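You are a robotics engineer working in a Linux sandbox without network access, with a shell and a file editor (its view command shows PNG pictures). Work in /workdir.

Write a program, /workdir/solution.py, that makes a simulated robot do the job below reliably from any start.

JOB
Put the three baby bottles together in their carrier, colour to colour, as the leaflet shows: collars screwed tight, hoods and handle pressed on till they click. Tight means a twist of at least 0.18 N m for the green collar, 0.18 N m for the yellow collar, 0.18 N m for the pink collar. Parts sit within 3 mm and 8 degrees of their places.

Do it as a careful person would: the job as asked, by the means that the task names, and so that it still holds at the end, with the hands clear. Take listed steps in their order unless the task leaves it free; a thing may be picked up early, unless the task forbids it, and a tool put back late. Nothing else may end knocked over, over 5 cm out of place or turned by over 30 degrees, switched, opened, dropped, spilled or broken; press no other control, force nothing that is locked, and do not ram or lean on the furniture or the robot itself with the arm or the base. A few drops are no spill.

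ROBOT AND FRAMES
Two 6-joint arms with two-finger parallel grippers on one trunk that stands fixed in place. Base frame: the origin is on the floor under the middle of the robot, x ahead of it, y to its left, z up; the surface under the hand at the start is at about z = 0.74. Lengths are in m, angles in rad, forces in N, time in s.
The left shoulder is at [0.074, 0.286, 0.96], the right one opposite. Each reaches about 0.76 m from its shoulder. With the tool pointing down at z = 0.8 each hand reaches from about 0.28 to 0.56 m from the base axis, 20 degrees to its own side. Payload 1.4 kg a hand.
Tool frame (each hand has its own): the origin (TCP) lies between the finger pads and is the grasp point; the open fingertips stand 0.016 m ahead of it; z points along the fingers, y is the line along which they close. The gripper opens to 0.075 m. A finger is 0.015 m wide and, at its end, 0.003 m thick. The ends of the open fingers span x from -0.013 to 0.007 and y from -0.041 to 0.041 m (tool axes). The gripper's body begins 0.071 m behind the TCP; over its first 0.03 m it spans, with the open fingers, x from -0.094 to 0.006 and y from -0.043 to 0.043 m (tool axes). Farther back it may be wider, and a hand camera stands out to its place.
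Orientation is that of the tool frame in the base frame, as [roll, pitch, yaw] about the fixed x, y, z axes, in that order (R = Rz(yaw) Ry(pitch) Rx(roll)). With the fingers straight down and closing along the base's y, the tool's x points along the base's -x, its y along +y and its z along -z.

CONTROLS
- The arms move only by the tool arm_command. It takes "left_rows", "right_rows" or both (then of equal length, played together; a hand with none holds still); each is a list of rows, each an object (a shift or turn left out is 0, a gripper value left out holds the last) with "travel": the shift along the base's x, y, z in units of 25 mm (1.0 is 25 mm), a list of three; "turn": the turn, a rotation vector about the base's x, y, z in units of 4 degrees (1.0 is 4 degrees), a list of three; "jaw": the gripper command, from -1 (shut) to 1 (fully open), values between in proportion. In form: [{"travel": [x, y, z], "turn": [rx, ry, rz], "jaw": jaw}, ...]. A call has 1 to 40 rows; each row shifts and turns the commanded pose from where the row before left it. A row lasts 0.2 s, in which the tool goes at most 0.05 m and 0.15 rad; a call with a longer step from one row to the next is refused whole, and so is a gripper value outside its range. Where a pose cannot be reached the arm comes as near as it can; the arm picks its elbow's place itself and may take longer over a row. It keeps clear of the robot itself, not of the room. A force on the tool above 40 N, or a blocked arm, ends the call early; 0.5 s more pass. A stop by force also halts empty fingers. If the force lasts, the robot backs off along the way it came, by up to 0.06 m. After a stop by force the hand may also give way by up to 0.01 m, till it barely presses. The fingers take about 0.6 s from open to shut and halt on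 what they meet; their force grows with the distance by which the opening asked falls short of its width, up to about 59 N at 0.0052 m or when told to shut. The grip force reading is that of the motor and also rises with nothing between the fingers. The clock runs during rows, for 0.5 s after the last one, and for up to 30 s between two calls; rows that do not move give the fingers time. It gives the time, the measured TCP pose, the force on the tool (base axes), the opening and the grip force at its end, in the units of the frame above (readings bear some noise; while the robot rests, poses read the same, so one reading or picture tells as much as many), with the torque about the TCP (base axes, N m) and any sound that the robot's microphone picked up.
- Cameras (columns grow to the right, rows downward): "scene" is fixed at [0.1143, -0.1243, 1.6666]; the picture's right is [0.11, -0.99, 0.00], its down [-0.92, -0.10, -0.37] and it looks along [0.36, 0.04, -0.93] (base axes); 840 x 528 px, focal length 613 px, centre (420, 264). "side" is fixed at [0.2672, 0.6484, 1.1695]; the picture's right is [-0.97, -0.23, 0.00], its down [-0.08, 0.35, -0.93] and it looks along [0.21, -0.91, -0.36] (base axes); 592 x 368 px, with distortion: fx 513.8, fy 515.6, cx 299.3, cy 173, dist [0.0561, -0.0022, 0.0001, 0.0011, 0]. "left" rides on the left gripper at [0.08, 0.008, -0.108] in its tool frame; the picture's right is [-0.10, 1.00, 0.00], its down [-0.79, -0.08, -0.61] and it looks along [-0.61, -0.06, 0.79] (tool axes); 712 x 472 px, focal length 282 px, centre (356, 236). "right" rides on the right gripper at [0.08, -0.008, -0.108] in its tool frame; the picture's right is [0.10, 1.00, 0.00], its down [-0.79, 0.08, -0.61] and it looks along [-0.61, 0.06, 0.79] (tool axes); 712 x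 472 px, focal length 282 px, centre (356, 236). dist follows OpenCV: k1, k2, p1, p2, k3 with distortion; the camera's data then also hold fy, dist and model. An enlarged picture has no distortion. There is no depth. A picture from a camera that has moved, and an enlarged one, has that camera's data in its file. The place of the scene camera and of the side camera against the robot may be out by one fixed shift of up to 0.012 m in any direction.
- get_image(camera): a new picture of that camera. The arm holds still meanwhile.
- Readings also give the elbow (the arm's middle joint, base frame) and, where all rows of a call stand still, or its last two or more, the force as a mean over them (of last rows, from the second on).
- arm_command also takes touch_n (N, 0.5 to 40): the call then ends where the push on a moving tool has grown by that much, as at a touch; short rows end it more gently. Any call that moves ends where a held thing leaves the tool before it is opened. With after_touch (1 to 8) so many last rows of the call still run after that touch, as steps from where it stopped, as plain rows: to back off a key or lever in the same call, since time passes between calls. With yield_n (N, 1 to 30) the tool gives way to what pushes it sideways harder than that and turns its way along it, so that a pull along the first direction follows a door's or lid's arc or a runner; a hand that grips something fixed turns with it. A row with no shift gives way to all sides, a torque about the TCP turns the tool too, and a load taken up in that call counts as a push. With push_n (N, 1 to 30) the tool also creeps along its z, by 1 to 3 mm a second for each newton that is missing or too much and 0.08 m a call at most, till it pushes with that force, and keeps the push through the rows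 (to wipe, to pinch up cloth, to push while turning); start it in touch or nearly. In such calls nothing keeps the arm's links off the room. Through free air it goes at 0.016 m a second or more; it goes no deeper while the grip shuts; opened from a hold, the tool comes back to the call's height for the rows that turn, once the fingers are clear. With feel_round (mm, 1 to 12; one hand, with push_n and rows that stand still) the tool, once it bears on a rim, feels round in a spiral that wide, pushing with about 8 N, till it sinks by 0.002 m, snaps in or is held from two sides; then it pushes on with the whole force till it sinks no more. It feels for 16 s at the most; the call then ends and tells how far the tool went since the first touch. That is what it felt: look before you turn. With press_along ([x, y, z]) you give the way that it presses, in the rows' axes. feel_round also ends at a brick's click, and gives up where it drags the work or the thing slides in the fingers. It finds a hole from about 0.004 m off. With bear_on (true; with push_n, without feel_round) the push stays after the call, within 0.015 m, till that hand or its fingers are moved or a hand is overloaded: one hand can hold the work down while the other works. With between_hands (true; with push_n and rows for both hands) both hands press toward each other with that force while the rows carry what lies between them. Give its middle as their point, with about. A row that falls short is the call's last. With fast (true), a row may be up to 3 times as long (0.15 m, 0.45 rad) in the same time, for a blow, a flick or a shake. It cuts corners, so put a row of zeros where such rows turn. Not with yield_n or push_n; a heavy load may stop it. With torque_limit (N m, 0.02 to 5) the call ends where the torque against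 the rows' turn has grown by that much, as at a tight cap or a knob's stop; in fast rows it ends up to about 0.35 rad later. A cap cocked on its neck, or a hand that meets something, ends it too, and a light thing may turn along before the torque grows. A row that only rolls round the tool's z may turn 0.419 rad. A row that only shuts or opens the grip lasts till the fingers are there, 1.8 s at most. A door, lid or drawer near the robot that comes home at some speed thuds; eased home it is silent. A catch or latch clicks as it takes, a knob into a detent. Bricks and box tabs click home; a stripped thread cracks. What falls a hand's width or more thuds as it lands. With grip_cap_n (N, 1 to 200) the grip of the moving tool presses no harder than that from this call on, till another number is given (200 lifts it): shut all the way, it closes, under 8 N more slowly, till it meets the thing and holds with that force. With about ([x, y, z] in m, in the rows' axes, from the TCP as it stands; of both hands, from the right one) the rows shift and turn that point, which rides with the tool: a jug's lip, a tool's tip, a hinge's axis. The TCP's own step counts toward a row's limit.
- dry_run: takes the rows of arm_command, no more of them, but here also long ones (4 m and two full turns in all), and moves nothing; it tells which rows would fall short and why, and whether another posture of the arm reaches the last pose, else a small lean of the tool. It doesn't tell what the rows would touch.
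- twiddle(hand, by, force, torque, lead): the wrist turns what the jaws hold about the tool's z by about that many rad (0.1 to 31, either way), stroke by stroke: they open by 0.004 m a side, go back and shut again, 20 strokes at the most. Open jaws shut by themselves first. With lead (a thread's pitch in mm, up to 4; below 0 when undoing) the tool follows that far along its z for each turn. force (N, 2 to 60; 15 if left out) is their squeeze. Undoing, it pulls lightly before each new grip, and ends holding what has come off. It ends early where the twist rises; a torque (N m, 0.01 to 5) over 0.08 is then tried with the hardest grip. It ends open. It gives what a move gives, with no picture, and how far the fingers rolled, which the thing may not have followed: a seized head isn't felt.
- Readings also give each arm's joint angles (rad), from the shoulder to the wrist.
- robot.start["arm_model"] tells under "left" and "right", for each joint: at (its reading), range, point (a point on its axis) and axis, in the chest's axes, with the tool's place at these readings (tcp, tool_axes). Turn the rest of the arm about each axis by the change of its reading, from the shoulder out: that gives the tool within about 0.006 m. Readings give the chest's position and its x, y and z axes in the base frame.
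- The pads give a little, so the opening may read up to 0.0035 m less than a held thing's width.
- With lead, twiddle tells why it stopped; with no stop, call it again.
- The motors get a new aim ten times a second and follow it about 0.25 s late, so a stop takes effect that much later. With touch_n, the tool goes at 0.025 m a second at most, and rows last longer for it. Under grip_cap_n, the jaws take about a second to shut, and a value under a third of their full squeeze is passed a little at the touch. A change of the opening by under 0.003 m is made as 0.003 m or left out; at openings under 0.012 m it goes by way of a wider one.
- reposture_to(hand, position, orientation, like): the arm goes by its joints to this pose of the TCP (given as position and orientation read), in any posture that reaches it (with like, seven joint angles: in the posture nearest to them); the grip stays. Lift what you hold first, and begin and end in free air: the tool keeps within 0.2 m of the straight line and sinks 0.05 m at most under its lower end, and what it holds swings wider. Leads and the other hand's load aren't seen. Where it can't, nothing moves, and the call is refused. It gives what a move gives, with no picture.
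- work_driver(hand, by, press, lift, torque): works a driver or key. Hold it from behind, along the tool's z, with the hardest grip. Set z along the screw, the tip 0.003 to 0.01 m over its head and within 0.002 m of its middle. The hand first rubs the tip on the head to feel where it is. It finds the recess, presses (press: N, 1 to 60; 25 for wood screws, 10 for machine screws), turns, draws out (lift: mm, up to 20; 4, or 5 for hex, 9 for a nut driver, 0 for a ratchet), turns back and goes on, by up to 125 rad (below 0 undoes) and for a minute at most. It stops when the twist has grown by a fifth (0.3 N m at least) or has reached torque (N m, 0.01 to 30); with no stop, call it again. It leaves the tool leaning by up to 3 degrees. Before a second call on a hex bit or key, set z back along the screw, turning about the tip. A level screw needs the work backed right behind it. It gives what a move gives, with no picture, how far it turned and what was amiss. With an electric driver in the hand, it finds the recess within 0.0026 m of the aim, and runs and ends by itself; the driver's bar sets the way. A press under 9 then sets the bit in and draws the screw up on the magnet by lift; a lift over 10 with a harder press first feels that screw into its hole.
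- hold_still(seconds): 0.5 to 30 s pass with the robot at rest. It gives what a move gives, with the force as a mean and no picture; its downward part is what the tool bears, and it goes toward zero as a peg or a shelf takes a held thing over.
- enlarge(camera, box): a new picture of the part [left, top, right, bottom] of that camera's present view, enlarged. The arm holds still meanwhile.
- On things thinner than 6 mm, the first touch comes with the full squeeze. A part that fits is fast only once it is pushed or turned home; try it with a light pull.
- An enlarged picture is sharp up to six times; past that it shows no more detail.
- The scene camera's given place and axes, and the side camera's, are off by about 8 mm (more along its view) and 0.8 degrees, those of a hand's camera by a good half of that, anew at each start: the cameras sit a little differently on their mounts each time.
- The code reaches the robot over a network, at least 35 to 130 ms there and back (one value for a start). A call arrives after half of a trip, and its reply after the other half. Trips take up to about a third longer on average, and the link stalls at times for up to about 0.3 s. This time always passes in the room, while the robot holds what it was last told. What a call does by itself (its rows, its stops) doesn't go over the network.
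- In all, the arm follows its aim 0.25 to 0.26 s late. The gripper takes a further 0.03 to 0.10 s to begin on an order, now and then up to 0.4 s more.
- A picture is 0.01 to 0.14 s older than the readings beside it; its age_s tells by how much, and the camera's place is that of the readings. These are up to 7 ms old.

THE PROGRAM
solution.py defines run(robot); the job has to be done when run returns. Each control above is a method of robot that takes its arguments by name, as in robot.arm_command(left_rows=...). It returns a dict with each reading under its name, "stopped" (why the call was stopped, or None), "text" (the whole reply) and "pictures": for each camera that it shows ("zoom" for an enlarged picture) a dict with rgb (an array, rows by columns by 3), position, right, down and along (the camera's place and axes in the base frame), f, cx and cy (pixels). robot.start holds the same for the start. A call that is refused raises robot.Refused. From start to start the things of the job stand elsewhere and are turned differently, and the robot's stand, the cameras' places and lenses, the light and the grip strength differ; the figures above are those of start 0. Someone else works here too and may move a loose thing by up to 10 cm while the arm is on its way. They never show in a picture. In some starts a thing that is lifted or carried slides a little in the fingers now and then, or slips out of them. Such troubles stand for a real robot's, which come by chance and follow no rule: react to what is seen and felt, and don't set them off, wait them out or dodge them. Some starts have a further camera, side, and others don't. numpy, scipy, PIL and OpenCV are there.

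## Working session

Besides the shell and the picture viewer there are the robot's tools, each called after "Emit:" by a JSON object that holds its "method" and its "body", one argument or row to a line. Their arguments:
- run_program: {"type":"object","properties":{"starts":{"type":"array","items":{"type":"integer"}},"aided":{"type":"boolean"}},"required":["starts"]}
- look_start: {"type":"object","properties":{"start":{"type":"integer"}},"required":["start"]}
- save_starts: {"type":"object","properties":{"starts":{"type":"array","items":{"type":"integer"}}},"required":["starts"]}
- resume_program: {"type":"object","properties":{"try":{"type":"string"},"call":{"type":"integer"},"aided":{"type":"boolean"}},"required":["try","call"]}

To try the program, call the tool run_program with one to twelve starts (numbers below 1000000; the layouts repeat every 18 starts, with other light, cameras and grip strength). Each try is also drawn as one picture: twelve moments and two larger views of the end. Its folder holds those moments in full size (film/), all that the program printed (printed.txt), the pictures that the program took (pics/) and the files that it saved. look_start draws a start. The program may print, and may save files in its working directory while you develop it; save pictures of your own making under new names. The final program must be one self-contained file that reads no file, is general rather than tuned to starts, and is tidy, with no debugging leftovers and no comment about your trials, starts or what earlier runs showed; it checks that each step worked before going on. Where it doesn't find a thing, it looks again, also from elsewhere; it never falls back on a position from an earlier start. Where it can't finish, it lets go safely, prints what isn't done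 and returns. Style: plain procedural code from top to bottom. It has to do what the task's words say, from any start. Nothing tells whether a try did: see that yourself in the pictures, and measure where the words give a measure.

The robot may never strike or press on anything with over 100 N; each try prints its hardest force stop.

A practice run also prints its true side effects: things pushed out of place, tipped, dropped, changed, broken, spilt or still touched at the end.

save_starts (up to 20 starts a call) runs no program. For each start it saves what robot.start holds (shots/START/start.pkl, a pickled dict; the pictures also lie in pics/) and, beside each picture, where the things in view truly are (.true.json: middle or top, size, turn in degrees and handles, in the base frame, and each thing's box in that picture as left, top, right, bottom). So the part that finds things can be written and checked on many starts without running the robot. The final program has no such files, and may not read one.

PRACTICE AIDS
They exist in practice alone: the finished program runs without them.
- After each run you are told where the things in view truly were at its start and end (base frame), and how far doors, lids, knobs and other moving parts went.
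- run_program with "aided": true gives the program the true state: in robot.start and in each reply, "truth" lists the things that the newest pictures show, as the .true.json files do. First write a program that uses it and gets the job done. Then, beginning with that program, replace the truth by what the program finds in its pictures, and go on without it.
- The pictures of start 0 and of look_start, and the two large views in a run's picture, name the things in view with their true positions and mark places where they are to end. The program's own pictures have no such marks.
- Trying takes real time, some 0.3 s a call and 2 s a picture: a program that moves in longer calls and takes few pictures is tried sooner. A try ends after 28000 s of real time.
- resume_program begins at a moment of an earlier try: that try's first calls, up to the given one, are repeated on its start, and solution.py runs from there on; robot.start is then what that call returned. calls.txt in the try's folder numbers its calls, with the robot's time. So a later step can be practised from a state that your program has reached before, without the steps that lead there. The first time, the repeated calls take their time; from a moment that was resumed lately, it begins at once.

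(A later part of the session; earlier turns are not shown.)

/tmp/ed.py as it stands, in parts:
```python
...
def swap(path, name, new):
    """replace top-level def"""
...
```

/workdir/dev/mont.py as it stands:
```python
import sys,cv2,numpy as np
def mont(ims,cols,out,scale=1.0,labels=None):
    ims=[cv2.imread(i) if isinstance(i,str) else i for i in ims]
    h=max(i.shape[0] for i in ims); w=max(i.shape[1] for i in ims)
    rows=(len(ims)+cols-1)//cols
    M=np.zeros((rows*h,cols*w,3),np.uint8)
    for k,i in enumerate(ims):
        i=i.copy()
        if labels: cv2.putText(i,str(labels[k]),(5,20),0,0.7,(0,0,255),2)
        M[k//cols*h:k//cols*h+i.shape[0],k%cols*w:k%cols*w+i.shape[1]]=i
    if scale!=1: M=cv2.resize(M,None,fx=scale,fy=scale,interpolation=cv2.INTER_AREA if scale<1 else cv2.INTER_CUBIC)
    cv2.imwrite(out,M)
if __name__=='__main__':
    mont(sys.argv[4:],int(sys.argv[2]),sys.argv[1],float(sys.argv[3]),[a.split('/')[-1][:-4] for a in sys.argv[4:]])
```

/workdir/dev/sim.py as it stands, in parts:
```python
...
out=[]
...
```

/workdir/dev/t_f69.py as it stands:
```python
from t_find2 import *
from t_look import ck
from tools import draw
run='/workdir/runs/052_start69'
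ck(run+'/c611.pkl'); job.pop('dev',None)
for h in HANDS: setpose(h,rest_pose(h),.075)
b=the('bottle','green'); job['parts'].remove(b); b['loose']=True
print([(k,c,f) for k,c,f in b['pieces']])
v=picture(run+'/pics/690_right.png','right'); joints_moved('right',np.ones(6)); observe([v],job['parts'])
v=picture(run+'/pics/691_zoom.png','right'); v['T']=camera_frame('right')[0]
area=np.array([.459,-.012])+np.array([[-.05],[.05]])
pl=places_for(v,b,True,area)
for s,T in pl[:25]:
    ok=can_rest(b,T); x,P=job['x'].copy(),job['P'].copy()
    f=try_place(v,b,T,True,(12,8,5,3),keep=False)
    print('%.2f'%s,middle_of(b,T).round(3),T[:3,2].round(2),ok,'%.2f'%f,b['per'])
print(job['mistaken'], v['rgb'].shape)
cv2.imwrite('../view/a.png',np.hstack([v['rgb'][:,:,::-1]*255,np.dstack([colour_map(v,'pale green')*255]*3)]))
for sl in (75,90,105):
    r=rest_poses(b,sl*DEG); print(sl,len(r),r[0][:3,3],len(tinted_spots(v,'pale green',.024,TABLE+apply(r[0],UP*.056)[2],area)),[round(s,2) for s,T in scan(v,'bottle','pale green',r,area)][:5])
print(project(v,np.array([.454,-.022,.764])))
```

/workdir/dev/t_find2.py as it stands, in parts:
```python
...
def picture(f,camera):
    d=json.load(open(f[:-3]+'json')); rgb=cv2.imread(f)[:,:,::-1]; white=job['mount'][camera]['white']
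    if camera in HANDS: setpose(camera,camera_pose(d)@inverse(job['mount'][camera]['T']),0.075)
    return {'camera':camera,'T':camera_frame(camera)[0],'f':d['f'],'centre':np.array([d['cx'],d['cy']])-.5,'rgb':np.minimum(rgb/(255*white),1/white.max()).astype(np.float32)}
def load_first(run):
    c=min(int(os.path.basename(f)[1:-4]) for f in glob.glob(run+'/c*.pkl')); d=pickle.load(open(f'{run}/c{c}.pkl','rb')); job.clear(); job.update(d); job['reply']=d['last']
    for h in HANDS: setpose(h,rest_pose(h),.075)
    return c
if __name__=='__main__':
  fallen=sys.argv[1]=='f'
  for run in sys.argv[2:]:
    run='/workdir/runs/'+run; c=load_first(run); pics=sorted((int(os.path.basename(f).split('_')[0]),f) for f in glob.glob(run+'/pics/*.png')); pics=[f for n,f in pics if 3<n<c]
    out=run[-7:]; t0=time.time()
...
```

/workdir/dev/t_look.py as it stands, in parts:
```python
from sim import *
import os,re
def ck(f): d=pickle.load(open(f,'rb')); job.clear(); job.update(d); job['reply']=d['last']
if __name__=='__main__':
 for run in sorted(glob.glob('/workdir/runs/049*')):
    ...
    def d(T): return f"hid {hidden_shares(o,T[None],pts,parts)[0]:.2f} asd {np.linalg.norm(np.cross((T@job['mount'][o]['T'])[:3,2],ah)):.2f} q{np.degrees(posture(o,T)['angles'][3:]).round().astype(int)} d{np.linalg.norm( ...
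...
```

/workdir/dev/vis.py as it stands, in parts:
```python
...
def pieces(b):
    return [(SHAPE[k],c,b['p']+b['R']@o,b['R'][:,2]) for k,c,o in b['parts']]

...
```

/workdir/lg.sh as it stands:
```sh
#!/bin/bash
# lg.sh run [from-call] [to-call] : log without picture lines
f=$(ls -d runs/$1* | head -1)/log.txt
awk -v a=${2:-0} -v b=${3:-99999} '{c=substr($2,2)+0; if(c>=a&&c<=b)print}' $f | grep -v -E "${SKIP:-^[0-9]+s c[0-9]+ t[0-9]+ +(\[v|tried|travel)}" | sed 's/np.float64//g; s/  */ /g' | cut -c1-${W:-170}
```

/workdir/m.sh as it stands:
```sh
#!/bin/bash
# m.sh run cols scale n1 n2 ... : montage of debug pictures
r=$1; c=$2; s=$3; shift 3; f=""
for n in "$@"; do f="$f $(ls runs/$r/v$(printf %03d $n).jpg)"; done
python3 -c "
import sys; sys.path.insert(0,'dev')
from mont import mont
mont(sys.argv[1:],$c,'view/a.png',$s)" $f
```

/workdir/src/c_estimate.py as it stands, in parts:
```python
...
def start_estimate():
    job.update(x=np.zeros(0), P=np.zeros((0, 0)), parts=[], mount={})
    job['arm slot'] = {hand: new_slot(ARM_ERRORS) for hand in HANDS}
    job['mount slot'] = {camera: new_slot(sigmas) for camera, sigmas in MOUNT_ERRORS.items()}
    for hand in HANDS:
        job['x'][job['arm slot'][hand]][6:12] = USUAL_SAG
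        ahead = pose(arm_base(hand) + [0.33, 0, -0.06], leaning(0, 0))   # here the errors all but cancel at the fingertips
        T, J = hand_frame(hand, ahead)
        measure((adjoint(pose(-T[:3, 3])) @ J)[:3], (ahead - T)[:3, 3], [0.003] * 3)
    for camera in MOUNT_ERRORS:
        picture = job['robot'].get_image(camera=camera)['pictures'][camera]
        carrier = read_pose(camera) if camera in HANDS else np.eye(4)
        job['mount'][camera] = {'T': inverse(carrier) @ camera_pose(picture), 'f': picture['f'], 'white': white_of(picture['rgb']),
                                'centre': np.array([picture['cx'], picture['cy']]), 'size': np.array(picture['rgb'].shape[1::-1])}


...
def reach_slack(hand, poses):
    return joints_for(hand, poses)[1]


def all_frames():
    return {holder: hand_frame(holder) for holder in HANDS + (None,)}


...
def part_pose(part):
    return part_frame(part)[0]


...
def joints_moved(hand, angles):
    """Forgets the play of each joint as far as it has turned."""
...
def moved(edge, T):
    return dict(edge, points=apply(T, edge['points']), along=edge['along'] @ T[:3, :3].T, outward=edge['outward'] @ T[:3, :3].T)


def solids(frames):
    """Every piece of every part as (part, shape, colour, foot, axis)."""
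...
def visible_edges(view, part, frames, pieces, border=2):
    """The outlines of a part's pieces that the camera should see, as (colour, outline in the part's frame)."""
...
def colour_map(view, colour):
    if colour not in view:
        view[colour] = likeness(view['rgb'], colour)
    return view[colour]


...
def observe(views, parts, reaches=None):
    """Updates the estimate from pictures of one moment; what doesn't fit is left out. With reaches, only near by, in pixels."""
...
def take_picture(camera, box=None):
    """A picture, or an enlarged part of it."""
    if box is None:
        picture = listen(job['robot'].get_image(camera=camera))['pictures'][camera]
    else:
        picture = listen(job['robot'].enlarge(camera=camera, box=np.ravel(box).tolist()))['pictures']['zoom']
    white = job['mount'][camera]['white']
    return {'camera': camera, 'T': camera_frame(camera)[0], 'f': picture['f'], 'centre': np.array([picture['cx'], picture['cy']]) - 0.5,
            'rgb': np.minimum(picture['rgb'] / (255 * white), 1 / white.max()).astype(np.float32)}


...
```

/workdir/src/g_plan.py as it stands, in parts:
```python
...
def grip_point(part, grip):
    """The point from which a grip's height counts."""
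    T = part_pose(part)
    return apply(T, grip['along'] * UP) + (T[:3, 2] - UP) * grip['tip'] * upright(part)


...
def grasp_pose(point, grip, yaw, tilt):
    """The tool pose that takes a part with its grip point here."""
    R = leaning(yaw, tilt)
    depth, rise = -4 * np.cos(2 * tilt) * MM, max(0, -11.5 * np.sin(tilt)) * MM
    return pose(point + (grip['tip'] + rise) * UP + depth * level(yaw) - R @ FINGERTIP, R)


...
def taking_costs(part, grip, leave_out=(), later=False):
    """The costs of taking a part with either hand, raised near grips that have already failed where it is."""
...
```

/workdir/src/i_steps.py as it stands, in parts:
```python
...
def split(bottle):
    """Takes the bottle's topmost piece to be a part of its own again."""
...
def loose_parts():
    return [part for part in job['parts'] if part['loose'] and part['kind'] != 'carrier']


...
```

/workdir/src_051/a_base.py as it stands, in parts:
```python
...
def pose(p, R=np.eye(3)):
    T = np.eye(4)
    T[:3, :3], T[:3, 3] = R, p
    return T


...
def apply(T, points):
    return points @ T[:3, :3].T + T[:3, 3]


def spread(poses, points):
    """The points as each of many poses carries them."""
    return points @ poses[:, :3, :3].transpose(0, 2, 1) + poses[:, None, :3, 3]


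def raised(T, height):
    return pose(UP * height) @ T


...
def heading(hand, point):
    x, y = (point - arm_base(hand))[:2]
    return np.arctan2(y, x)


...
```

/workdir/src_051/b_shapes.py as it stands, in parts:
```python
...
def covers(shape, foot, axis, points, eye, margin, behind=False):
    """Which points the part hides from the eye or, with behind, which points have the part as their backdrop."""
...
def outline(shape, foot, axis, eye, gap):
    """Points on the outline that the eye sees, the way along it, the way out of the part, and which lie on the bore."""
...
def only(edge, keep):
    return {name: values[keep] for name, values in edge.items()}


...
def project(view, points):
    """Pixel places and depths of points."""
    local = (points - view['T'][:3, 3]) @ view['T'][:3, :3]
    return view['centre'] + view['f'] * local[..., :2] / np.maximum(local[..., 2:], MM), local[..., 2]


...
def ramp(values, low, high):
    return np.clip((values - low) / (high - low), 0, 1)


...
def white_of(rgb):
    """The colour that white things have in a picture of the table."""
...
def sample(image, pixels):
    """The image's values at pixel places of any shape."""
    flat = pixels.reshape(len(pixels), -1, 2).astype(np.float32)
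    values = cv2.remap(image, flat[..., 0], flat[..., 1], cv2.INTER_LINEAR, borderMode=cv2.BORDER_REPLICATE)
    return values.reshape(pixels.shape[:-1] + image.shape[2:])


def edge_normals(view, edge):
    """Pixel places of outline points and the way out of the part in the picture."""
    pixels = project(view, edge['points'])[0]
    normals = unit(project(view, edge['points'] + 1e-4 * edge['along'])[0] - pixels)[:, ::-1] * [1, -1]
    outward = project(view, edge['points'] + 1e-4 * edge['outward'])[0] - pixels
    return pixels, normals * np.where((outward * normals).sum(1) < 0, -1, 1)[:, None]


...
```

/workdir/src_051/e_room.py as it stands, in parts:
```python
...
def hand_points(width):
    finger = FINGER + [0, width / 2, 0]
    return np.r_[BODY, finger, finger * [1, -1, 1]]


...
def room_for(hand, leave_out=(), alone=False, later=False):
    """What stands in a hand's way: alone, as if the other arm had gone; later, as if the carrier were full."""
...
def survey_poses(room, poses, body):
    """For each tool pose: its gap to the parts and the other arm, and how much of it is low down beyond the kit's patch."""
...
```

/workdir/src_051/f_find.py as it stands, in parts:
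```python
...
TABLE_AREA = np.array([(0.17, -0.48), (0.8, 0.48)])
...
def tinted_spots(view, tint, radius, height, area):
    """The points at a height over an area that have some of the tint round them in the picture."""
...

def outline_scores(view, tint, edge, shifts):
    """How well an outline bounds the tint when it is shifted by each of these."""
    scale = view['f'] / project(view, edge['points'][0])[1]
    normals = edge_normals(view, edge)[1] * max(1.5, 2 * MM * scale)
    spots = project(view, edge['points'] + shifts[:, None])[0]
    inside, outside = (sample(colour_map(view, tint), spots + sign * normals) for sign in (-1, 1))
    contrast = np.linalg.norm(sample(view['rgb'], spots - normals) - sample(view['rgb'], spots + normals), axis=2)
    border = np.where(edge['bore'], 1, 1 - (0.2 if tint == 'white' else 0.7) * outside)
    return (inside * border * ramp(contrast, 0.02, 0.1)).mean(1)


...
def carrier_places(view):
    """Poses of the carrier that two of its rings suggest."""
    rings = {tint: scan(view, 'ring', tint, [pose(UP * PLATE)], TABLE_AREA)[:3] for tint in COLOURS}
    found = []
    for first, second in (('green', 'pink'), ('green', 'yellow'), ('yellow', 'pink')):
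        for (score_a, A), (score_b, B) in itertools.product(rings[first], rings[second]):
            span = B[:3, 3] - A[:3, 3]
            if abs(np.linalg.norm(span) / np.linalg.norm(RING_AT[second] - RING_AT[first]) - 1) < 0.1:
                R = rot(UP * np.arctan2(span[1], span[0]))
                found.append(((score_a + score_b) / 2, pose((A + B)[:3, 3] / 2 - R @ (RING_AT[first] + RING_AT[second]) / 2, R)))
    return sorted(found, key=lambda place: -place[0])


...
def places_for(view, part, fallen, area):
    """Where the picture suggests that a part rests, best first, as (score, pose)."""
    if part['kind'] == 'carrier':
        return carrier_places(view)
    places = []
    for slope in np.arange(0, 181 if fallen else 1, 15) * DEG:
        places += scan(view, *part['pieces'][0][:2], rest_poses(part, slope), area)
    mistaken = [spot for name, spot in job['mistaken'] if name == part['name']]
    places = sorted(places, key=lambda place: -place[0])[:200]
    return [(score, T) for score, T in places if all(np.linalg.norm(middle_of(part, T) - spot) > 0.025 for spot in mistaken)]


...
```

```bash
cd /workdir; ./m.sh 052_start66 3 0.9 290 291 309 345 346 354; SKIP='tried|home|creep|pre |refit' W=170 ./lg.sh 052_start66 800 850 | cut -d' ' -f2- | tail -22;  SKIP='tried|home|creep|pre |refit' W=170 ./lg.sh 052_start66 960 1030 | cut -d' ' -f2- | head -40
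```

```text
c827 t1288 lowered 0.2 [-0.3, 0.0, 2.0]
c830 t1290 [v270 left ho1.00/6 bo0.85/315 bo0.92/144 bo0.00/22 ca0.99/593]
c830 t1290 [v271 right ho0.93/109 ho0.16/50 bo0.96/67 bo0.88/330 bo0.89/37 ca0.92/409]
c830 t1290 sits pink bottle 0.4 0.3 0.0 0.89 TRUE [0.511, 0.017] z0.747 y-111.0 t0
c831 t1293 == next green hood [0.649 0.139] left 2.4 <hood c831>
c831 t1293 travel right [ 0.246 -0.467 1.02 ] (5, (0.7079875588193817)) 17
c832 t1298 travel left [0.645 0.145 0.824] (27, (0.6113808970677078)) 13
c834 t1301 [v272 left ]
c836 t1304 [v273 left ho0.68/63 ho0.77/248 ho1.00/57 ca1.00/49]
c837 t1305 at green hood left tilt 45 turn -40 miss [1.133 0.322 0.905] 0.77
c840 t1308 [v274 left ho0.93/68 ho0.66/208 ho0.86/118]
c840 t1308 held [ 8.2 -1. 15.6] [ 0.643 -0.09 ] 0.0426 0.66
c840 t1308 travel left [0.515 0.169 0.932] (24, (0.6036038316539976)) 11
c841 t1312 travel right [0.402 0.03 0.93 ] (1, (0.6216411345634547)) 15
c844 t1317 [v276 left ]
c844 t1317 [v277 right ho0.27/128 bo0.86/154 bo0.75/257]
c844 t1317 <over c844>
c848 t1326 [v280 left ho0.70/216 bo0.86/387 bo0.89/180 bo0.84/226 ca0.88/25]
c848 t1326 [v281 right ho0.01/166 bo0.78/228 bo0.47/236]
c848 t1326 off [-0.474 0.649 0.908] 0.2 False 0.40 0.65
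c850 t1326 [v290 left ho0.85/216 bo0.83/344 bo0.91/143 bo0.86/168]
c850 t1326 [v291 right ho0.02/166 bo0.77/155 bo0.39/179]
c960 t1519 searched scene [] [v380 scene ]
c960 t1519 travel right [ 0.341 -0.034 0.861] (2, (0.5895781702836532)) 14
c962 t1524 [v381 right ]
c963 t1524 closely green hood True [ 0.426 -0.041 0.742] [-0.063 0.001 0.998] [v382 right ho1.00/12 bo0.87/15 bo0.88/126 ha0.97/231 ca0.92/122 ho0.96/236] TRUE [0.4
c963 t1524 == next green hood [ 0.426 -0.041] left 1.2 <hood c963>
c963 t1524 travel right [ 0.246 -0.467 1.02 ] (6, (0.610801429928642)) 14
c964 t1529 travel left [ 0.423 -0.037 0.825] (2, (0.7119758714674851)) 17
c966 t1533 [v383 left ]
c968 t1536 [v384 left ho0.56/39 bo1.00/29 ca1.00/131 ho0.89/257]
c969 t1537 at green hood left tilt 33 turn 0 miss [ 0.7 -0.2 2. ] 0.89
c972 t1540 [v385 left ho0.95/22 bo1.00/62 ca1.00/131 ho0.77/204]
c972 t1540 held [ 3.2 -0.1 21. ] [-0.486 0.482] 0.0428 0.77
c972 t1540 travel left [0.513 0.17 0.935] (56, (0.5426587950569752)) 12
c973 t1544 travel right [0.402 0.03 0.93 ] (1, (0.6338927988750772)) 15
c976 t1548 [v386 left ]
c976 t1548 [v387 right bo0.86/162 bo0.87/266 ho0.45/119]
c976 t1548 <over c976>
c988 t1566 [v390 left bo0.88/341 bo0.93/187 bo0.90/224 ca0.86/118 ho0.82/217]
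c988 t1566 [v391 right bo0.63/223 bo0.65/237 ho0.34/153]
c988 t1566 off [0.221 1.131 1.062] 0.1 True 0.62 0.77
c992 t1572 [v394 left bo0.86/340 bo0.90/214 bo0.82/226 ca0.88/133 ho0.82/217]
c992 t1572 [v395 right bo0.62/219 bo0.68/249 ho0.26/154]
c992 t1572 off [0.1 0.4 3.7] 0.3 True 0.59 0.75
c995 t1576 [v398 left bo0.88/333 bo0.96/177 bo0.86/230 ca0.95/186 ho0.84/259]
c995 t1576 [v399 right bo0.70/269 bo0.70/224 ho0.77/166]
c995 t1576 sits green hood 0.5 0.6 0.4 0.81 TRUE [0.51, 0.17] z0.86 y23.0 t0
c999 t1580 [v400 left ho0.98/42 ho0.84/31 bo0.88/337 bo0.90/265 bo0.96/27 ca0.98/64 ho0.78/208]
c999 t1580 [v401 right bo0.55/56 bo0.50/4 ho0.70/180]
c1001 t1584 tip [ 2.6 -0.7 1.2] 33.46
c1002 t1586 REPLY None snap []
c1002 t1586 press 15 [ 0.8 -0.7 -1.3] 1 [-0.2 0.5 1.6 0.6 -0.2 0.3]
c1005 t1588 [v402 left ho0.94/47 ho0.88/17 bo0.92/469 bo0.96/129 bo0.86/229 ca0.95/214 ho0.83/257]
c1005 t1588 [v403 right bo0.74/270 bo0.74/221 ho0.65/257]
c1005 t1588 sits green hood 0.1 -0.2 0.7 0.74 TRUE [0.51, 0.17] z0.859 y23.0 t0
c1005 t1588 == next pink hood [ 0.63 -0.154] right 2.7 <hood c1005>
c1005 t1588 travel left [0.246 0.467 1.02 ] (2, (0.543212799563742)) 13
c1006 t1592 travel right [ 0.624 -0.151 0.824] (48, (0.5538976821536202)) 15
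c1008 t1596 [v404 right ]
c1010 t1598 [v405 right ho0.79/253]
c1011 t1599 at pink hood right tilt 39 turn -40 miss [-0.5 -0.1 1.8] 0.79
```

View /workdir/view/a.png

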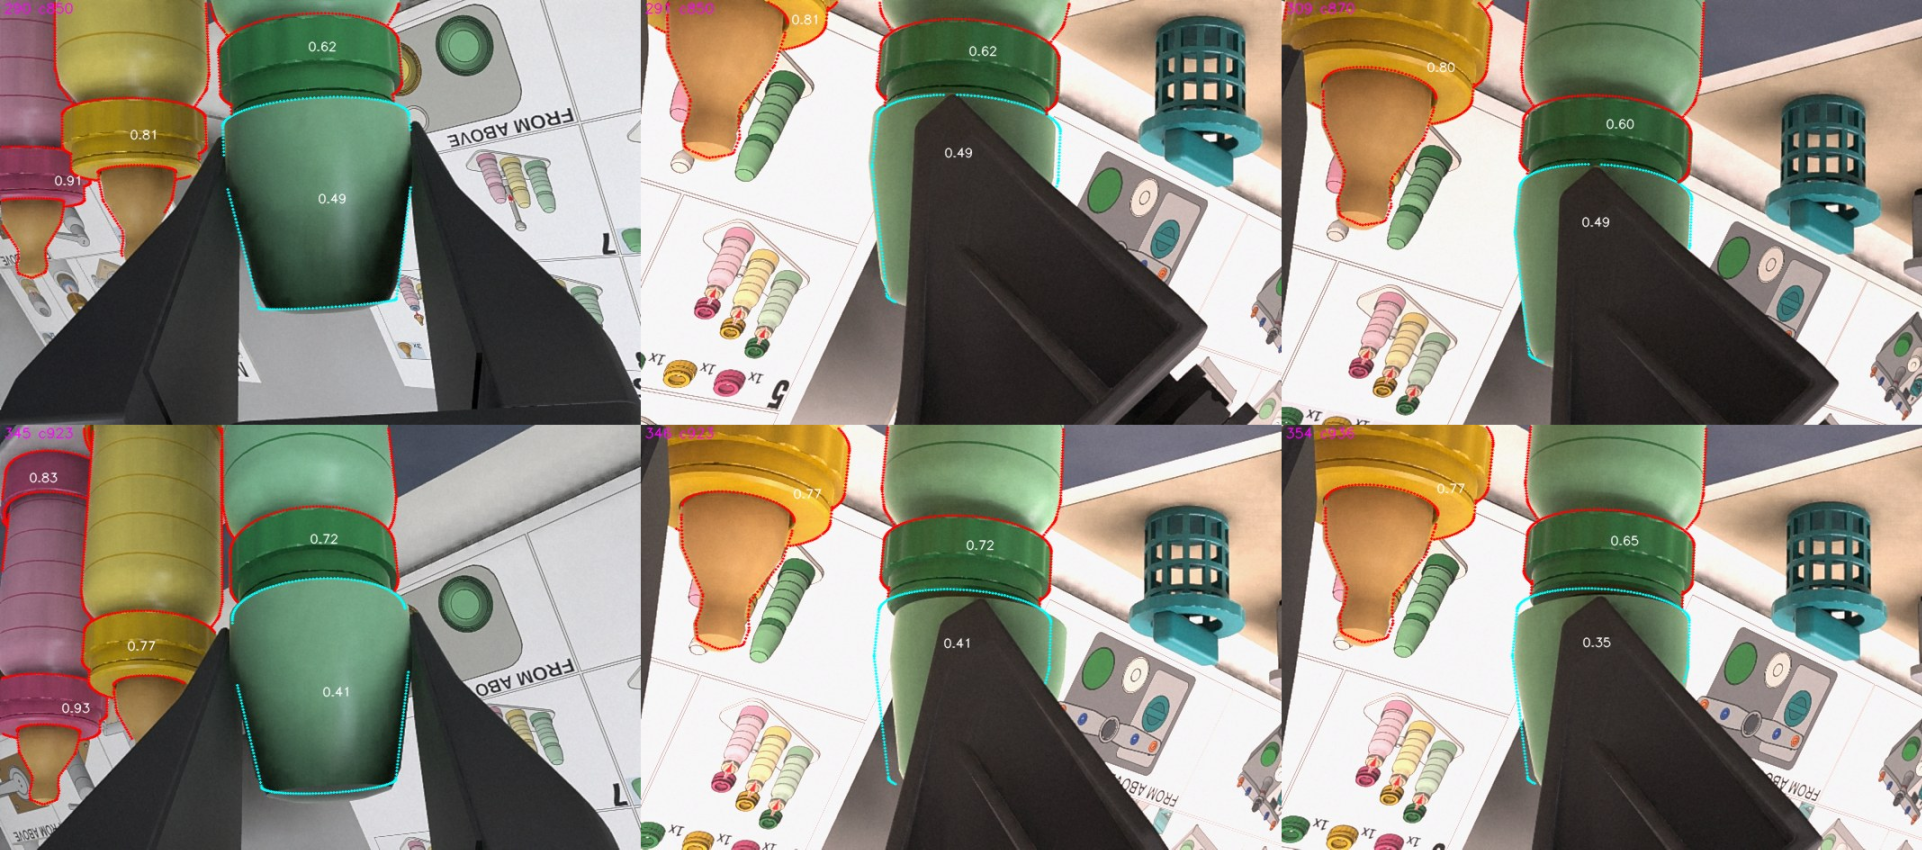

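```bash
cd /workdir/dev; cat > t_white.py <<'E'
from t_find2 import *
def chroma(c): return np.log(c[...,[0,2]]/c[...,[1]])
import colorsys
def want(t): h,s=TINTS[t]; return np.array(colorsys.hsv_to_rgb(h/360,s,1))
def samples(v):
    frames=all_frames(); pcs=solids(frames); out={}
    for p in job['parts']:
        if p['fit']>.7 and p['seen']>30:
            for t,e in visible_edges(v,p,frames,pcs):
                if t.startswith('pale'):
                    e=moved(only(e,~e['bore']),part_pose(p)); px,n=edge_normals(v,e); sc=v['f']/project(v,e['points'][0])[1]
                    c=sample(v['rgb'],(px-n*sc*.005)[:,None])[:,0]*job['mount'][v['camera']]['white']; c=c[(c.max(1)<.97)&(c.min(1)>.1)]
                    if len(c)>10: out.setdefault(t,[]).append(c)
    return out
if __name__=='__main__':
  for run in sorted(glob.glob('/workdir/runs/05[12]_*')+glob.glob('/workdir/runs/049_*')):
    c=load_first(run); pics=sorted((int(os.path.basename(f).split('_')[0]),f) for f in glob.glob(run+'/pics/*.png')); o=run[-2:]
    for cam in HANDS:
        fs=[f for n,f in pics if 3<n<40 and f.endswith(cam+'.png')][:2]; S={}; W=[]; F=[]
        for f in fs:
            load_first(run); v=picture(f,cam); joints_moved(cam,np.ones(6)); observe([v],job['parts'])
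            for t,c in samples(v).items(): S.setdefault(t,[]).extend(c)
            raw=cv2.imread(f)[:,:,::-1]; W.append(chroma(white_of(raw))); F.append(chroma(np.median(raw[400:,200:500].reshape(-1,3),0)+.0))
        est=np.array([np.median(chroma(np.concatenate(c)),0)-chroma(want(t)) for t,c in S.items()])
        r=lambda a:'%3d,%3d'%tuple(100*np.array(a))
        if len(est): e=est.mean(0); o+=f" | {cam[0]} parts {r(e)} n{len(est)} now {r(chroma(job['mount'][cam]['white'])-e)} ov {r(W[0]-e)} {r(W[-1]-e)} fing {r(F[0]-e)}"
    print(o,flush=True)
E
python3 t_white.py
```

```text
53 | l parts   4, -9 n3 now   0,  0 ov   0,  1   0,  2 fing  -1,  5 | r parts  -2, -5 n3 now   0,  3 ov   0,  3   0,  3 fing  -3,  7
54 | l parts   1, -8 n3 now   0,  1 ov   0,  2   0,  2 fing   0,  8 | r parts   0, -5 n3 now   0,  3 ov   0,  3   0,  2 fing   0,  5
55 | l parts   5,-16 n3 now   0,  4 ov   0,  4   0,  5 fing  -3,  8 | r parts   5,-13 n3 now   1,  3 ov   0,  4   1,  4 fing   2,  4
56 | l parts   3, -9 n3 now   1,  0 ov   0,  1   0,  2 fing   0,  6 | r parts   3, -9 n2 now   0,  2 ov   0,  4   0,  3 fing   0,  8
57 | l parts   2,-13 n3 now   1,  0 ov   0,  1   0,  2 fing   0,  5 | r parts   4, -9 n3 now   0,  0 ov   0,  2   0,  1 fing   0,  4
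58 | l parts   4,-10 n3 now   0,  2 ov   0,  3   0,  2 fing   0,  9 | r parts   2,-10 n3 now   0,  3 ov   0,  4   0,  3 fing  -2,  5
60 | l parts   3, -8 n3 now   1,  0 ov   0,  2   0,  2 fing   0,  3 | r parts   1, -5 n3 now   0,  2 ov   0,  3   0,  3 fing  -1,  5
62 | l parts   2, -9 n3 now   0,  1 ov   0,  3   0,  3 fing   0,  5 | r parts   4,-11 n3 now  -1,  4 ov  -1,  4   0,  3 fing   0,  4
63 | l parts   1, -7 n2 now   2, -1 ov   0,  0   0,  2 fing  -1,  7 | r parts   3,-11 n3 now  -1,  3 ov   0,  3   0,  2 fing  -1,  5
64 | l parts   2, -4 n3 now   0,  0 ov   0,  0   0,  1 fing   0,  7 | r parts   5, -9 n3 now   0,  2 ov   0,  2   0,  2 fing  -1,  5
54 | l parts   2, -8 n3 now   0,  1 ov   0,  2   0,  2 fing   0,  8 | r parts   0, -5 n3 now   0,  2 ov   0,  3   1,  2 fing   0,  5
56 | l parts   3, -9 n3 now   1,  0 ov   0,  1   0,  2 fing   0,  4 | r parts   3, -9 n2 now   0,  2 ov   0,  4   0,  2 fing   0,  8
60 | l parts   3, -8 n3 now   1,  0 ov   0,  1   0,  2 fing   0,  3 | r parts   1, -5 n3 now   0,  2 ov   0,  3   0,  2 fing  -1,  5
63 | l parts   1, -6 n2 now   1, -1 ov   1,  0   0,  2 fing  -1,  6 | r parts   4,-11 n3 now  -1,  3 ov  -1,  2   0,  1 fing  -1,  5
63 | l parts   1, -6 n2 now   2, -1 ov   1, -1   0,  2 fing  -1,  6 | r parts   3,-11 n3 now  -1,  3 ov   0,  2   0,  1 fing  -1,  4
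66 | l parts  -1, -5 n3 now   1,  0 ov   0,  2   0,  2 fing  -1,  5 | r parts  -3, -7 n3 now  -9,  5 ov   1,  1   2,  0 fing   1,  1
67 | l parts   2, -7 n3 now   0,  0 ov   0,  2   0,  3 fing  -2,  7 | r parts   3,-10 n3 now   0,  2 ov   0,  3   0,  2 fing  -3,  4
68 | l parts   4, -9 n3 now   0,  2 ov   0,  3   0,  3 fing  -2,  8 | r parts   9,-13 n3 now   0,  3 ov  -1,  4  -1,  4 fing   1,  4
69 | l parts   5, -8 n3 now   2, -1 ov   0,  0   0,  0 fing  -1,  5 | r parts   2, -5 n3 now   1,  0 ov   1,  0   0,  0 fing   0,  3
72 | l parts   2, -6 n3 now   0,  1 ov   0,  1   0,  2 fing   0,  6 | r parts   1, -8 n3 now   1,  2 ov   0,  3   1,  3 fing   0,  3
74 | l parts   0, -4 n3 now   0,  0 ov   0,  1   0,  1 fing  -1,  6 | r parts   3,-11 n2 now   0,  3 ov   0,  4   0,  4 fing   0,  4
75 | l parts   2, -9 n3 now   1,  0 ov   0,  1   0,  1 fing   0,  7 | r parts   0, -7 n3 now   0,  1 ov   0,  2   0,  1 fing  -2,  5
80 | l parts  -3, -1 n3 now   0,  0 ov   0,  2   0,  2 fing  -1,  7 | r parts   3, -8 n3 now   0,  3 ov   0,  3   0,  3 fing   0,  8
81 | l parts   6,-11 n2 now   0,  0 ov  -1,  2  -1,  3 fing   0,  6 | r parts   8,-11 n3 now  -2,  3 ov  -2,  3   0,  1 fing   1,  2
```

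```bash
cd /workdir; cat > /tmp/e1.py <<'E'
import sys; sys.path.insert(0,'/tmp'); from ed import *
sub('c_estimate.py',"'white': white_of(picture['rgb']),","'whites': [white_of(picture['rgb'])],")
sub('c_estimate.py',"""['pictures'][camera]
    else:""","""['pictures'][camera]
        job['mount'][camera]['whites'].append(white_of(picture['rgb']))
    else:""")
sub('c_estimate.py',"white = job['mount'][camera]['white']","white = np.median(job['mount'][camera]['whites'], axis=0)")
E
python3 /tmp/e1.py; grep -n "\['white'\]" dev/*.py | cut -c1-60; SKIP='tried|home|creep|pre |refit' W=170 ./lg.sh 052_start68 215 223 | head -12; cd dev; cat > t_trunk.py <<'E'
from t_look import *
ck('/workdir/runs/052_start68/c222.pkl'); job.pop('dev',None)
v=min(loose_parts(),key=lambda p:part_pose(p)[0,3]); v['balks']=[]; g=GRIPS['vent']; pt=grip_point(v,g)
for h,c in taking_costs(v,g).items():
    for k in np.argsort(c.ravel())[:6]:
        i,j=np.unravel_index(k,c.shape); T=grasp_pose(pt,g,heading(h,pt)+TURNS[j],TILTS[i]); room=room_for(h,[v],True)
        P=np.array([raised(T,z) for z in (0,.02,.04,.06,.1)]); pts=spread(P,hand_points(g['open']))
        print(h,'%.1f'%c[i,j],round(TILTS[i]/DEG),round(TURNS[j]/DEG),(survey_poses(room,P,hand_points(g['open']))[0]*1e3).round(),(reach_slack(h,P)*1e3).round(),pts[:,:,0].min(1).round(3),pts[0,pts[0,:,0].argmin()].round(2))
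E
python3 t_trunk.py
```

```text
dev/sv.py:9:    for cam,name in(('scene','scene'),('left','l
dev/sv.py:10:    for v in V.values(): v['rgb']=v['rgb']/job[
dev/t_find2.py:5:    d=json.load(open(f[:-3]+'json')); rgb=c
dev/t_white.py:12:                    c=sample(v['rgb'],(px-
dev/t_white.py:26:        if len(est): e=est.mean(0); o+=f" 
557s c217 t336 [v63 left ve0.97/127 bo0.84/310 bo0.89/223 ho0.00/19 bo0.71/159 ha0.95/210]
557s c217 t336 [v64 right ve0.98/175 co1.00/117 bo0.96/27 bo0.96/235 bo0.95/197 ca0.97/76]
557s c217 t336 off [ 0.354 -0.026 0.192] 0.1 True 0.97 0.92
562s c220 t338 [v65 left ve0.99/78 bo0.88/316 bo0.90/172 ho0.00/21 bo0.74/180 ha0.96/191 ca1.00/26]
562s c220 t338 [v66 right ve0.94/138 co0.96/120 bo0.95/43 bo0.99/185 bo0.94/210 ca0.98/145]
562s c220 t338 sits blue vent 0.4 0.6 0.3 0.96 TRUE [0.462, 0.045] z0.848 y2.0 t0
564s c221 t341 == next blue vent [0.217 0.058] left 4.3 <vent c221>
564s c221 t341 travel right [ 0.246 -0.467 1.02 ] (4, (0.6873504302415631)) 17
567s c222 t345 NO ROUTE left [0.221 0.064 0.798] (4, (0.6873504302415631)) None
567s c222 t345 BALK blue vent left 0.0000 None
568s c222 t345 == next blue vent [0.217 0.058] right 5.2 <vent c222>
568s c222 t345 travel left [0.246 0.467 1.02 ] (1, (0.36964463742450504)) 13
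left 3.6 48 -70 [9. 9. 9. 9. 9.] [64. 64. 64. 64. 63.] [0.17 0.17 0.17 0.17 0.17] [0.17 0.08 0.85]
left 4.4 45 -70 [6. 6. 6. 6. 6.] [71. 70. 70. 70. 70.] [0.17 0.17 0.17 0.17 0.17] [0.17 0.08 0.85]
left 4.6 48 -60 [6. 6. 6. 6. 6.] [76. 78. 81. 85. 93.] [0.17 0.17 0.17 0.17 0.17] [0.17 0.07 0.85]
left 5.9 48 -50 [4. 4. 4. 4. 4.] [57. 58. 61. 66. 77.] [0.17 0.17 0.17 0.17 0.17] [0.17 0.06 0.85]
left 6.1 45 -60 [3. 3. 3. 3. 3.] [77. 79. 82. 86. 98.] [0.17 0.17 0.17 0.17 0.17] [0.17 0.07 0.85]
left 6.5 15 -30 [4. 4. 4. 4. 4.] [ 98. 101. 106. 111. 123.] [0.17 0.17 0.17 0.17 0.17] [0.17 0.12 0.97]
right 4.4 42 70 [5. 5. 5. 5. 5.] [98. 98. 98. 98. 98.] [0.17 0.17 0.17 0.17 0.17] [0.17 0.04 0.87]
right 7.0 15 20 [4. 4. 4. 4. 4.] [162. 155. 145. 135. 114.] [0.17 0.17 0.17 0.17 0.17] [ 0.16 -0.    0.97]
right 7.0 48 30 [4. 4. 4. 4. 4.] [ 92.  92.  94.  97. 105.] [0.17 0.17 0.17 0.17 0.17] [0.17 0.06 0.85]
right 7.2 18 20 [3. 3. 3. 3. 3.] [163. 166. 157. 146. 125.] [0.16 0.16 0.16 0.16 0.16] [ 0.16 -0.02  0.97]
right 7.3 45 30 [4. 4. 4. 4. 4.] [ 98.  99. 101. 104. 113.] [0.17 0.17 0.17 0.17 0.17] [0.17 0.07 0.85]
right inf 69 30 [-45. -25.  -5.   8.   8.] [35. 48. 60. 59. 61.] [0.17 0.17 0.17 0.17 0.17] [0.17 0.03 0.85]
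```

```bash
cd /workdir; sed -i "s/job\['mount'\]\[camera\]\['white'\]/np.median(job['mount'][camera]['whites'],0)/" dev/t_find2.py
python3 - <<'E'
import re
p='/workdir/dev/t_look.py'; s=open(p).read()
s=s.replace("job['reply']=d['last']\n","job['reply']=d['last']; upgrade()\n",1).replace("def ck(f)","""def upgrade():
    for m in job['mount'].values(): m.setdefault('whites',[m.get('white')])
    for p in job['kit']: p.setdefault('shifts',0)
    job.setdefault('started',set()); job.pop('dev',None)
def ck(f)""")
open(p,'w').write(s)
p='/workdir/dev/t_find2.py'; s=open(p).read()
s=s.replace("from sim import *","from t_look import *").replace("job['reply']=d['last']\n","job['reply']=d['last']; upgrade()\n",1)
open(p,'w').write(s)
E
cat > /tmp/e1.py <<'E'
import sys; sys.path.insert(0,'/tmp'); from ed import *
swap('f_find.py','outline_scores','''
def whole_outline(pieces, T, eye, gap):
    """The outlines of a part's pieces as far as they don't hide each other, as (tint, outline)."""
    placed, edges = [(SHAPES[kind], apply(T, foot), T[:3, 2]) for kind, _, foot in pieces], []
    for piece, (_, tint, _) in zip(placed, pieces):
        edge = outline(*piece, eye, gap)
        for other in placed:
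            if other is not piece:
                edge = only(edge, ~covers(*other, edge['points'], eye, 0.2 * MM))
        edges.append((tint, edge))
    return [(tint, edge) for tint, edge in edges if len(edge['points']) >= 4]


def outline_scores(view, edges, shifts, stride=1):
    """How well outlines bound their tints when they are shifted by each of these."""
    scores = []
    for tint, edge in edges:
        edge = only(edge, slice(0, None, stride))
        scale = view['f'] / project(view, edge['points'][0])[1]
        normals = edge_normals(view, edge)[1] * max(1.5, 2 * MM * scale)
        spots = project(view, edge['points'] + shifts[:, None])[0]
        inside, outside = (sample(colour_map(view, tint), spots + sign * normals) for sign in (-1, 1))
        contrast = np.linalg.norm(sample(view['rgb'], spots - normals) - sample(view['rgb'], spots + normals), axis=2)
        border = np.where(edge['bore'], 1, 1 - (0.2 if tint == 'white' else 0.7) * outside)
        scores.append(inside * border * ramp(contrast, 0.02, 0.1))
    return np.concatenate(scores, 1).mean(1)
''')
swap('f_find.py','scan','''
def scan(view, pieces, rests, area):
    """Slides the outline of a part, resting in ways that are equally high, over an area. Gives the best places as (score, pose)."""
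    shape, tint, found = SHAPES[pieces[0][0]], pieces[0][1], []
    spots = tinted_spots(view, tint, shape['radius'], TABLE + apply(rests[0], UP * shape['height'] / 2)[2], area)
    cells = np.floor(spots / 0.07) @ [1, 100, 0]
    for cell, rest in itertools.product(np.unique(cells), rests):
        half = rest[:3, 2] * shape['height'] / 2
        feet = spots[cells == cell] - half
        if shape['height'] > 0.1:
            feet = feet[sample(view['near', tint], project(view, feet[:, None] + np.outer((0.3, 0.6, 1.4), half))[0] / 4).mean(1) > 0.25]
        if len(feet):
            centre = feet.mean(0)
            edges = whole_outline(pieces, pose(centre, rest[:3, :3]), view['T'][:3, 3], (shape['radius'] + shape['height'] / 3) / 8)
            feet = feet[np.argsort(-outline_scores(view, edges, feet - centre, 4))[:30]]
            scores = outline_scores(view, edges, feet - centre)
            found.append((scores.max(), pose(feet[scores.argmax()], rest[:3, :3])))
    return sorted((each for each in found if each[0] > 0.3), key=lambda each: -each[0])
''')
sub('f_find.py',"scan(view, 'ring', tint, [pose(UP * PLATE)], TABLE_AREA)","scan(view, [('ring', tint, np.zeros(3))], [pose(UP * PLATE)], TABLE_AREA)")
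sub('f_find.py',"scan(view, *part['pieces'][0][:2], rest_poses","scan(view, part['pieces'], rest_poses")
E
python3 /tmp/e1.py; cd dev; sed -i '/^print(job/,$d' t_f69.py; sed -i 's/pl\[:25\]/pl[:8]/; s/(12,8,5,3),keep=False)/(12,8,5,3),keep=False); g=try_place(v,b,T,True,(20,14,9,5,3),keep=False)/; s/.%.2f.%f,/"%.2f %.2f"%(f,g),/' t_f69.py; time python3 t_f69.py
```

```text
[('bottle', 'pale green', array([0., 0., 0.])), ('vent', 'blue', array([-0. ,  0. ,  0.1])), ('teat', 'amber', array([-0.  ,  0.  ,  0.11])), ('collar', 'green', array([0.  , 0.  , 0.11]))]
0.68 [ 0.46 -0.01  0.76] [-0.97  0.24  0.  ] True 0.89 0.89 [('right', np.float64(0.89), 413)]
0.60 [ 0.41 -0.01  0.82] [ 0.5   0.   -0.87] False 0.00 0.00 [('right', np.float64(0.41), 299)]
0.56 [ 0.45 -0.02  0.78] [-0.95  0.16  0.26] False 0.00 0.00 [('right', np.float64(0.44), 423)]
0.55 [ 0.48 -0.02  0.76] [ 0.95 -0.32  0.  ] True 0.00 0.00 [('right', np.float64(0.68), 256)]
0.54 [ 0.47 -0.02  0.78] [ 0.95 -0.16 -0.26] True 0.00 0.00 [('right', np.float64(0.49), 238)]
0.53 [ 0.46 -0.01  0.78] [-0.91  0.31 -0.26] True 0.75 0.88 [('right', np.float64(0.88), 413)]
0.48 [ 0.41 -0.03  0.82] [ 0.29  0.4  -0.87] False 0.00 0.00 [('right', np.float64(0.42), 315)]
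0.48 [ 0.46 -0.02  0.79] [ 0.85 -0.16 -0.5 ] True 0.00 0.00 [('right', np.float64(0.4), 281)]
real	0m15.268s
user	0m17.869s
sys	0m0.088s
```

```bash
cd /workdir; ls; wc -l src/*.py; cat /tmp/ed.py
```

```text
dev
final.py
lg.sh
m.sh
pics
runs
shots
solution.py
src
src_040
src_047
src_048
src_049
src_051
src_old
start0
stub.py
view
   196 src/a_base.py
   195 src/b_shapes.py
   444 src/c_estimate.py
   159 src/d_motion.py
   110 src/e_room.py
   227 src/f_find.py
   370 src/g_plan.py
   292 src/h_hands.py
   509 src/i_steps.py
  2502 total
def sub(path, a, b, n=1):
    path='/workdir/src/'+path
    s=open(path).read(); assert s.count(a)>=1,(path,a); assert n==0 or s.count(a)==1,('many',path,a); open(path,'w').write(s.replace(a,b))
def swap(path, name, new):
    """replace top-level def"""
    import re
    path='/workdir/src/'+path
    s=open(path).read(); m=re.search(r'^def '+name+r'\(.*?(?=^\S|\Z)',s.replace('def '+name+'(','def '+name+'(',1),re.S|re.M)
    i=s.index('def '+name+'('); assert i==0 or s[i-1]=='\n'
    m=re.search(r'\n\n\n(?=\S)',s[i:]); j=i+m.start() if m else len(s.rstrip('\n'))
    open(path,'w').write(s[:i]+new.strip('\n')+s[j:] if new else s[:i]+s[j+3:])
```

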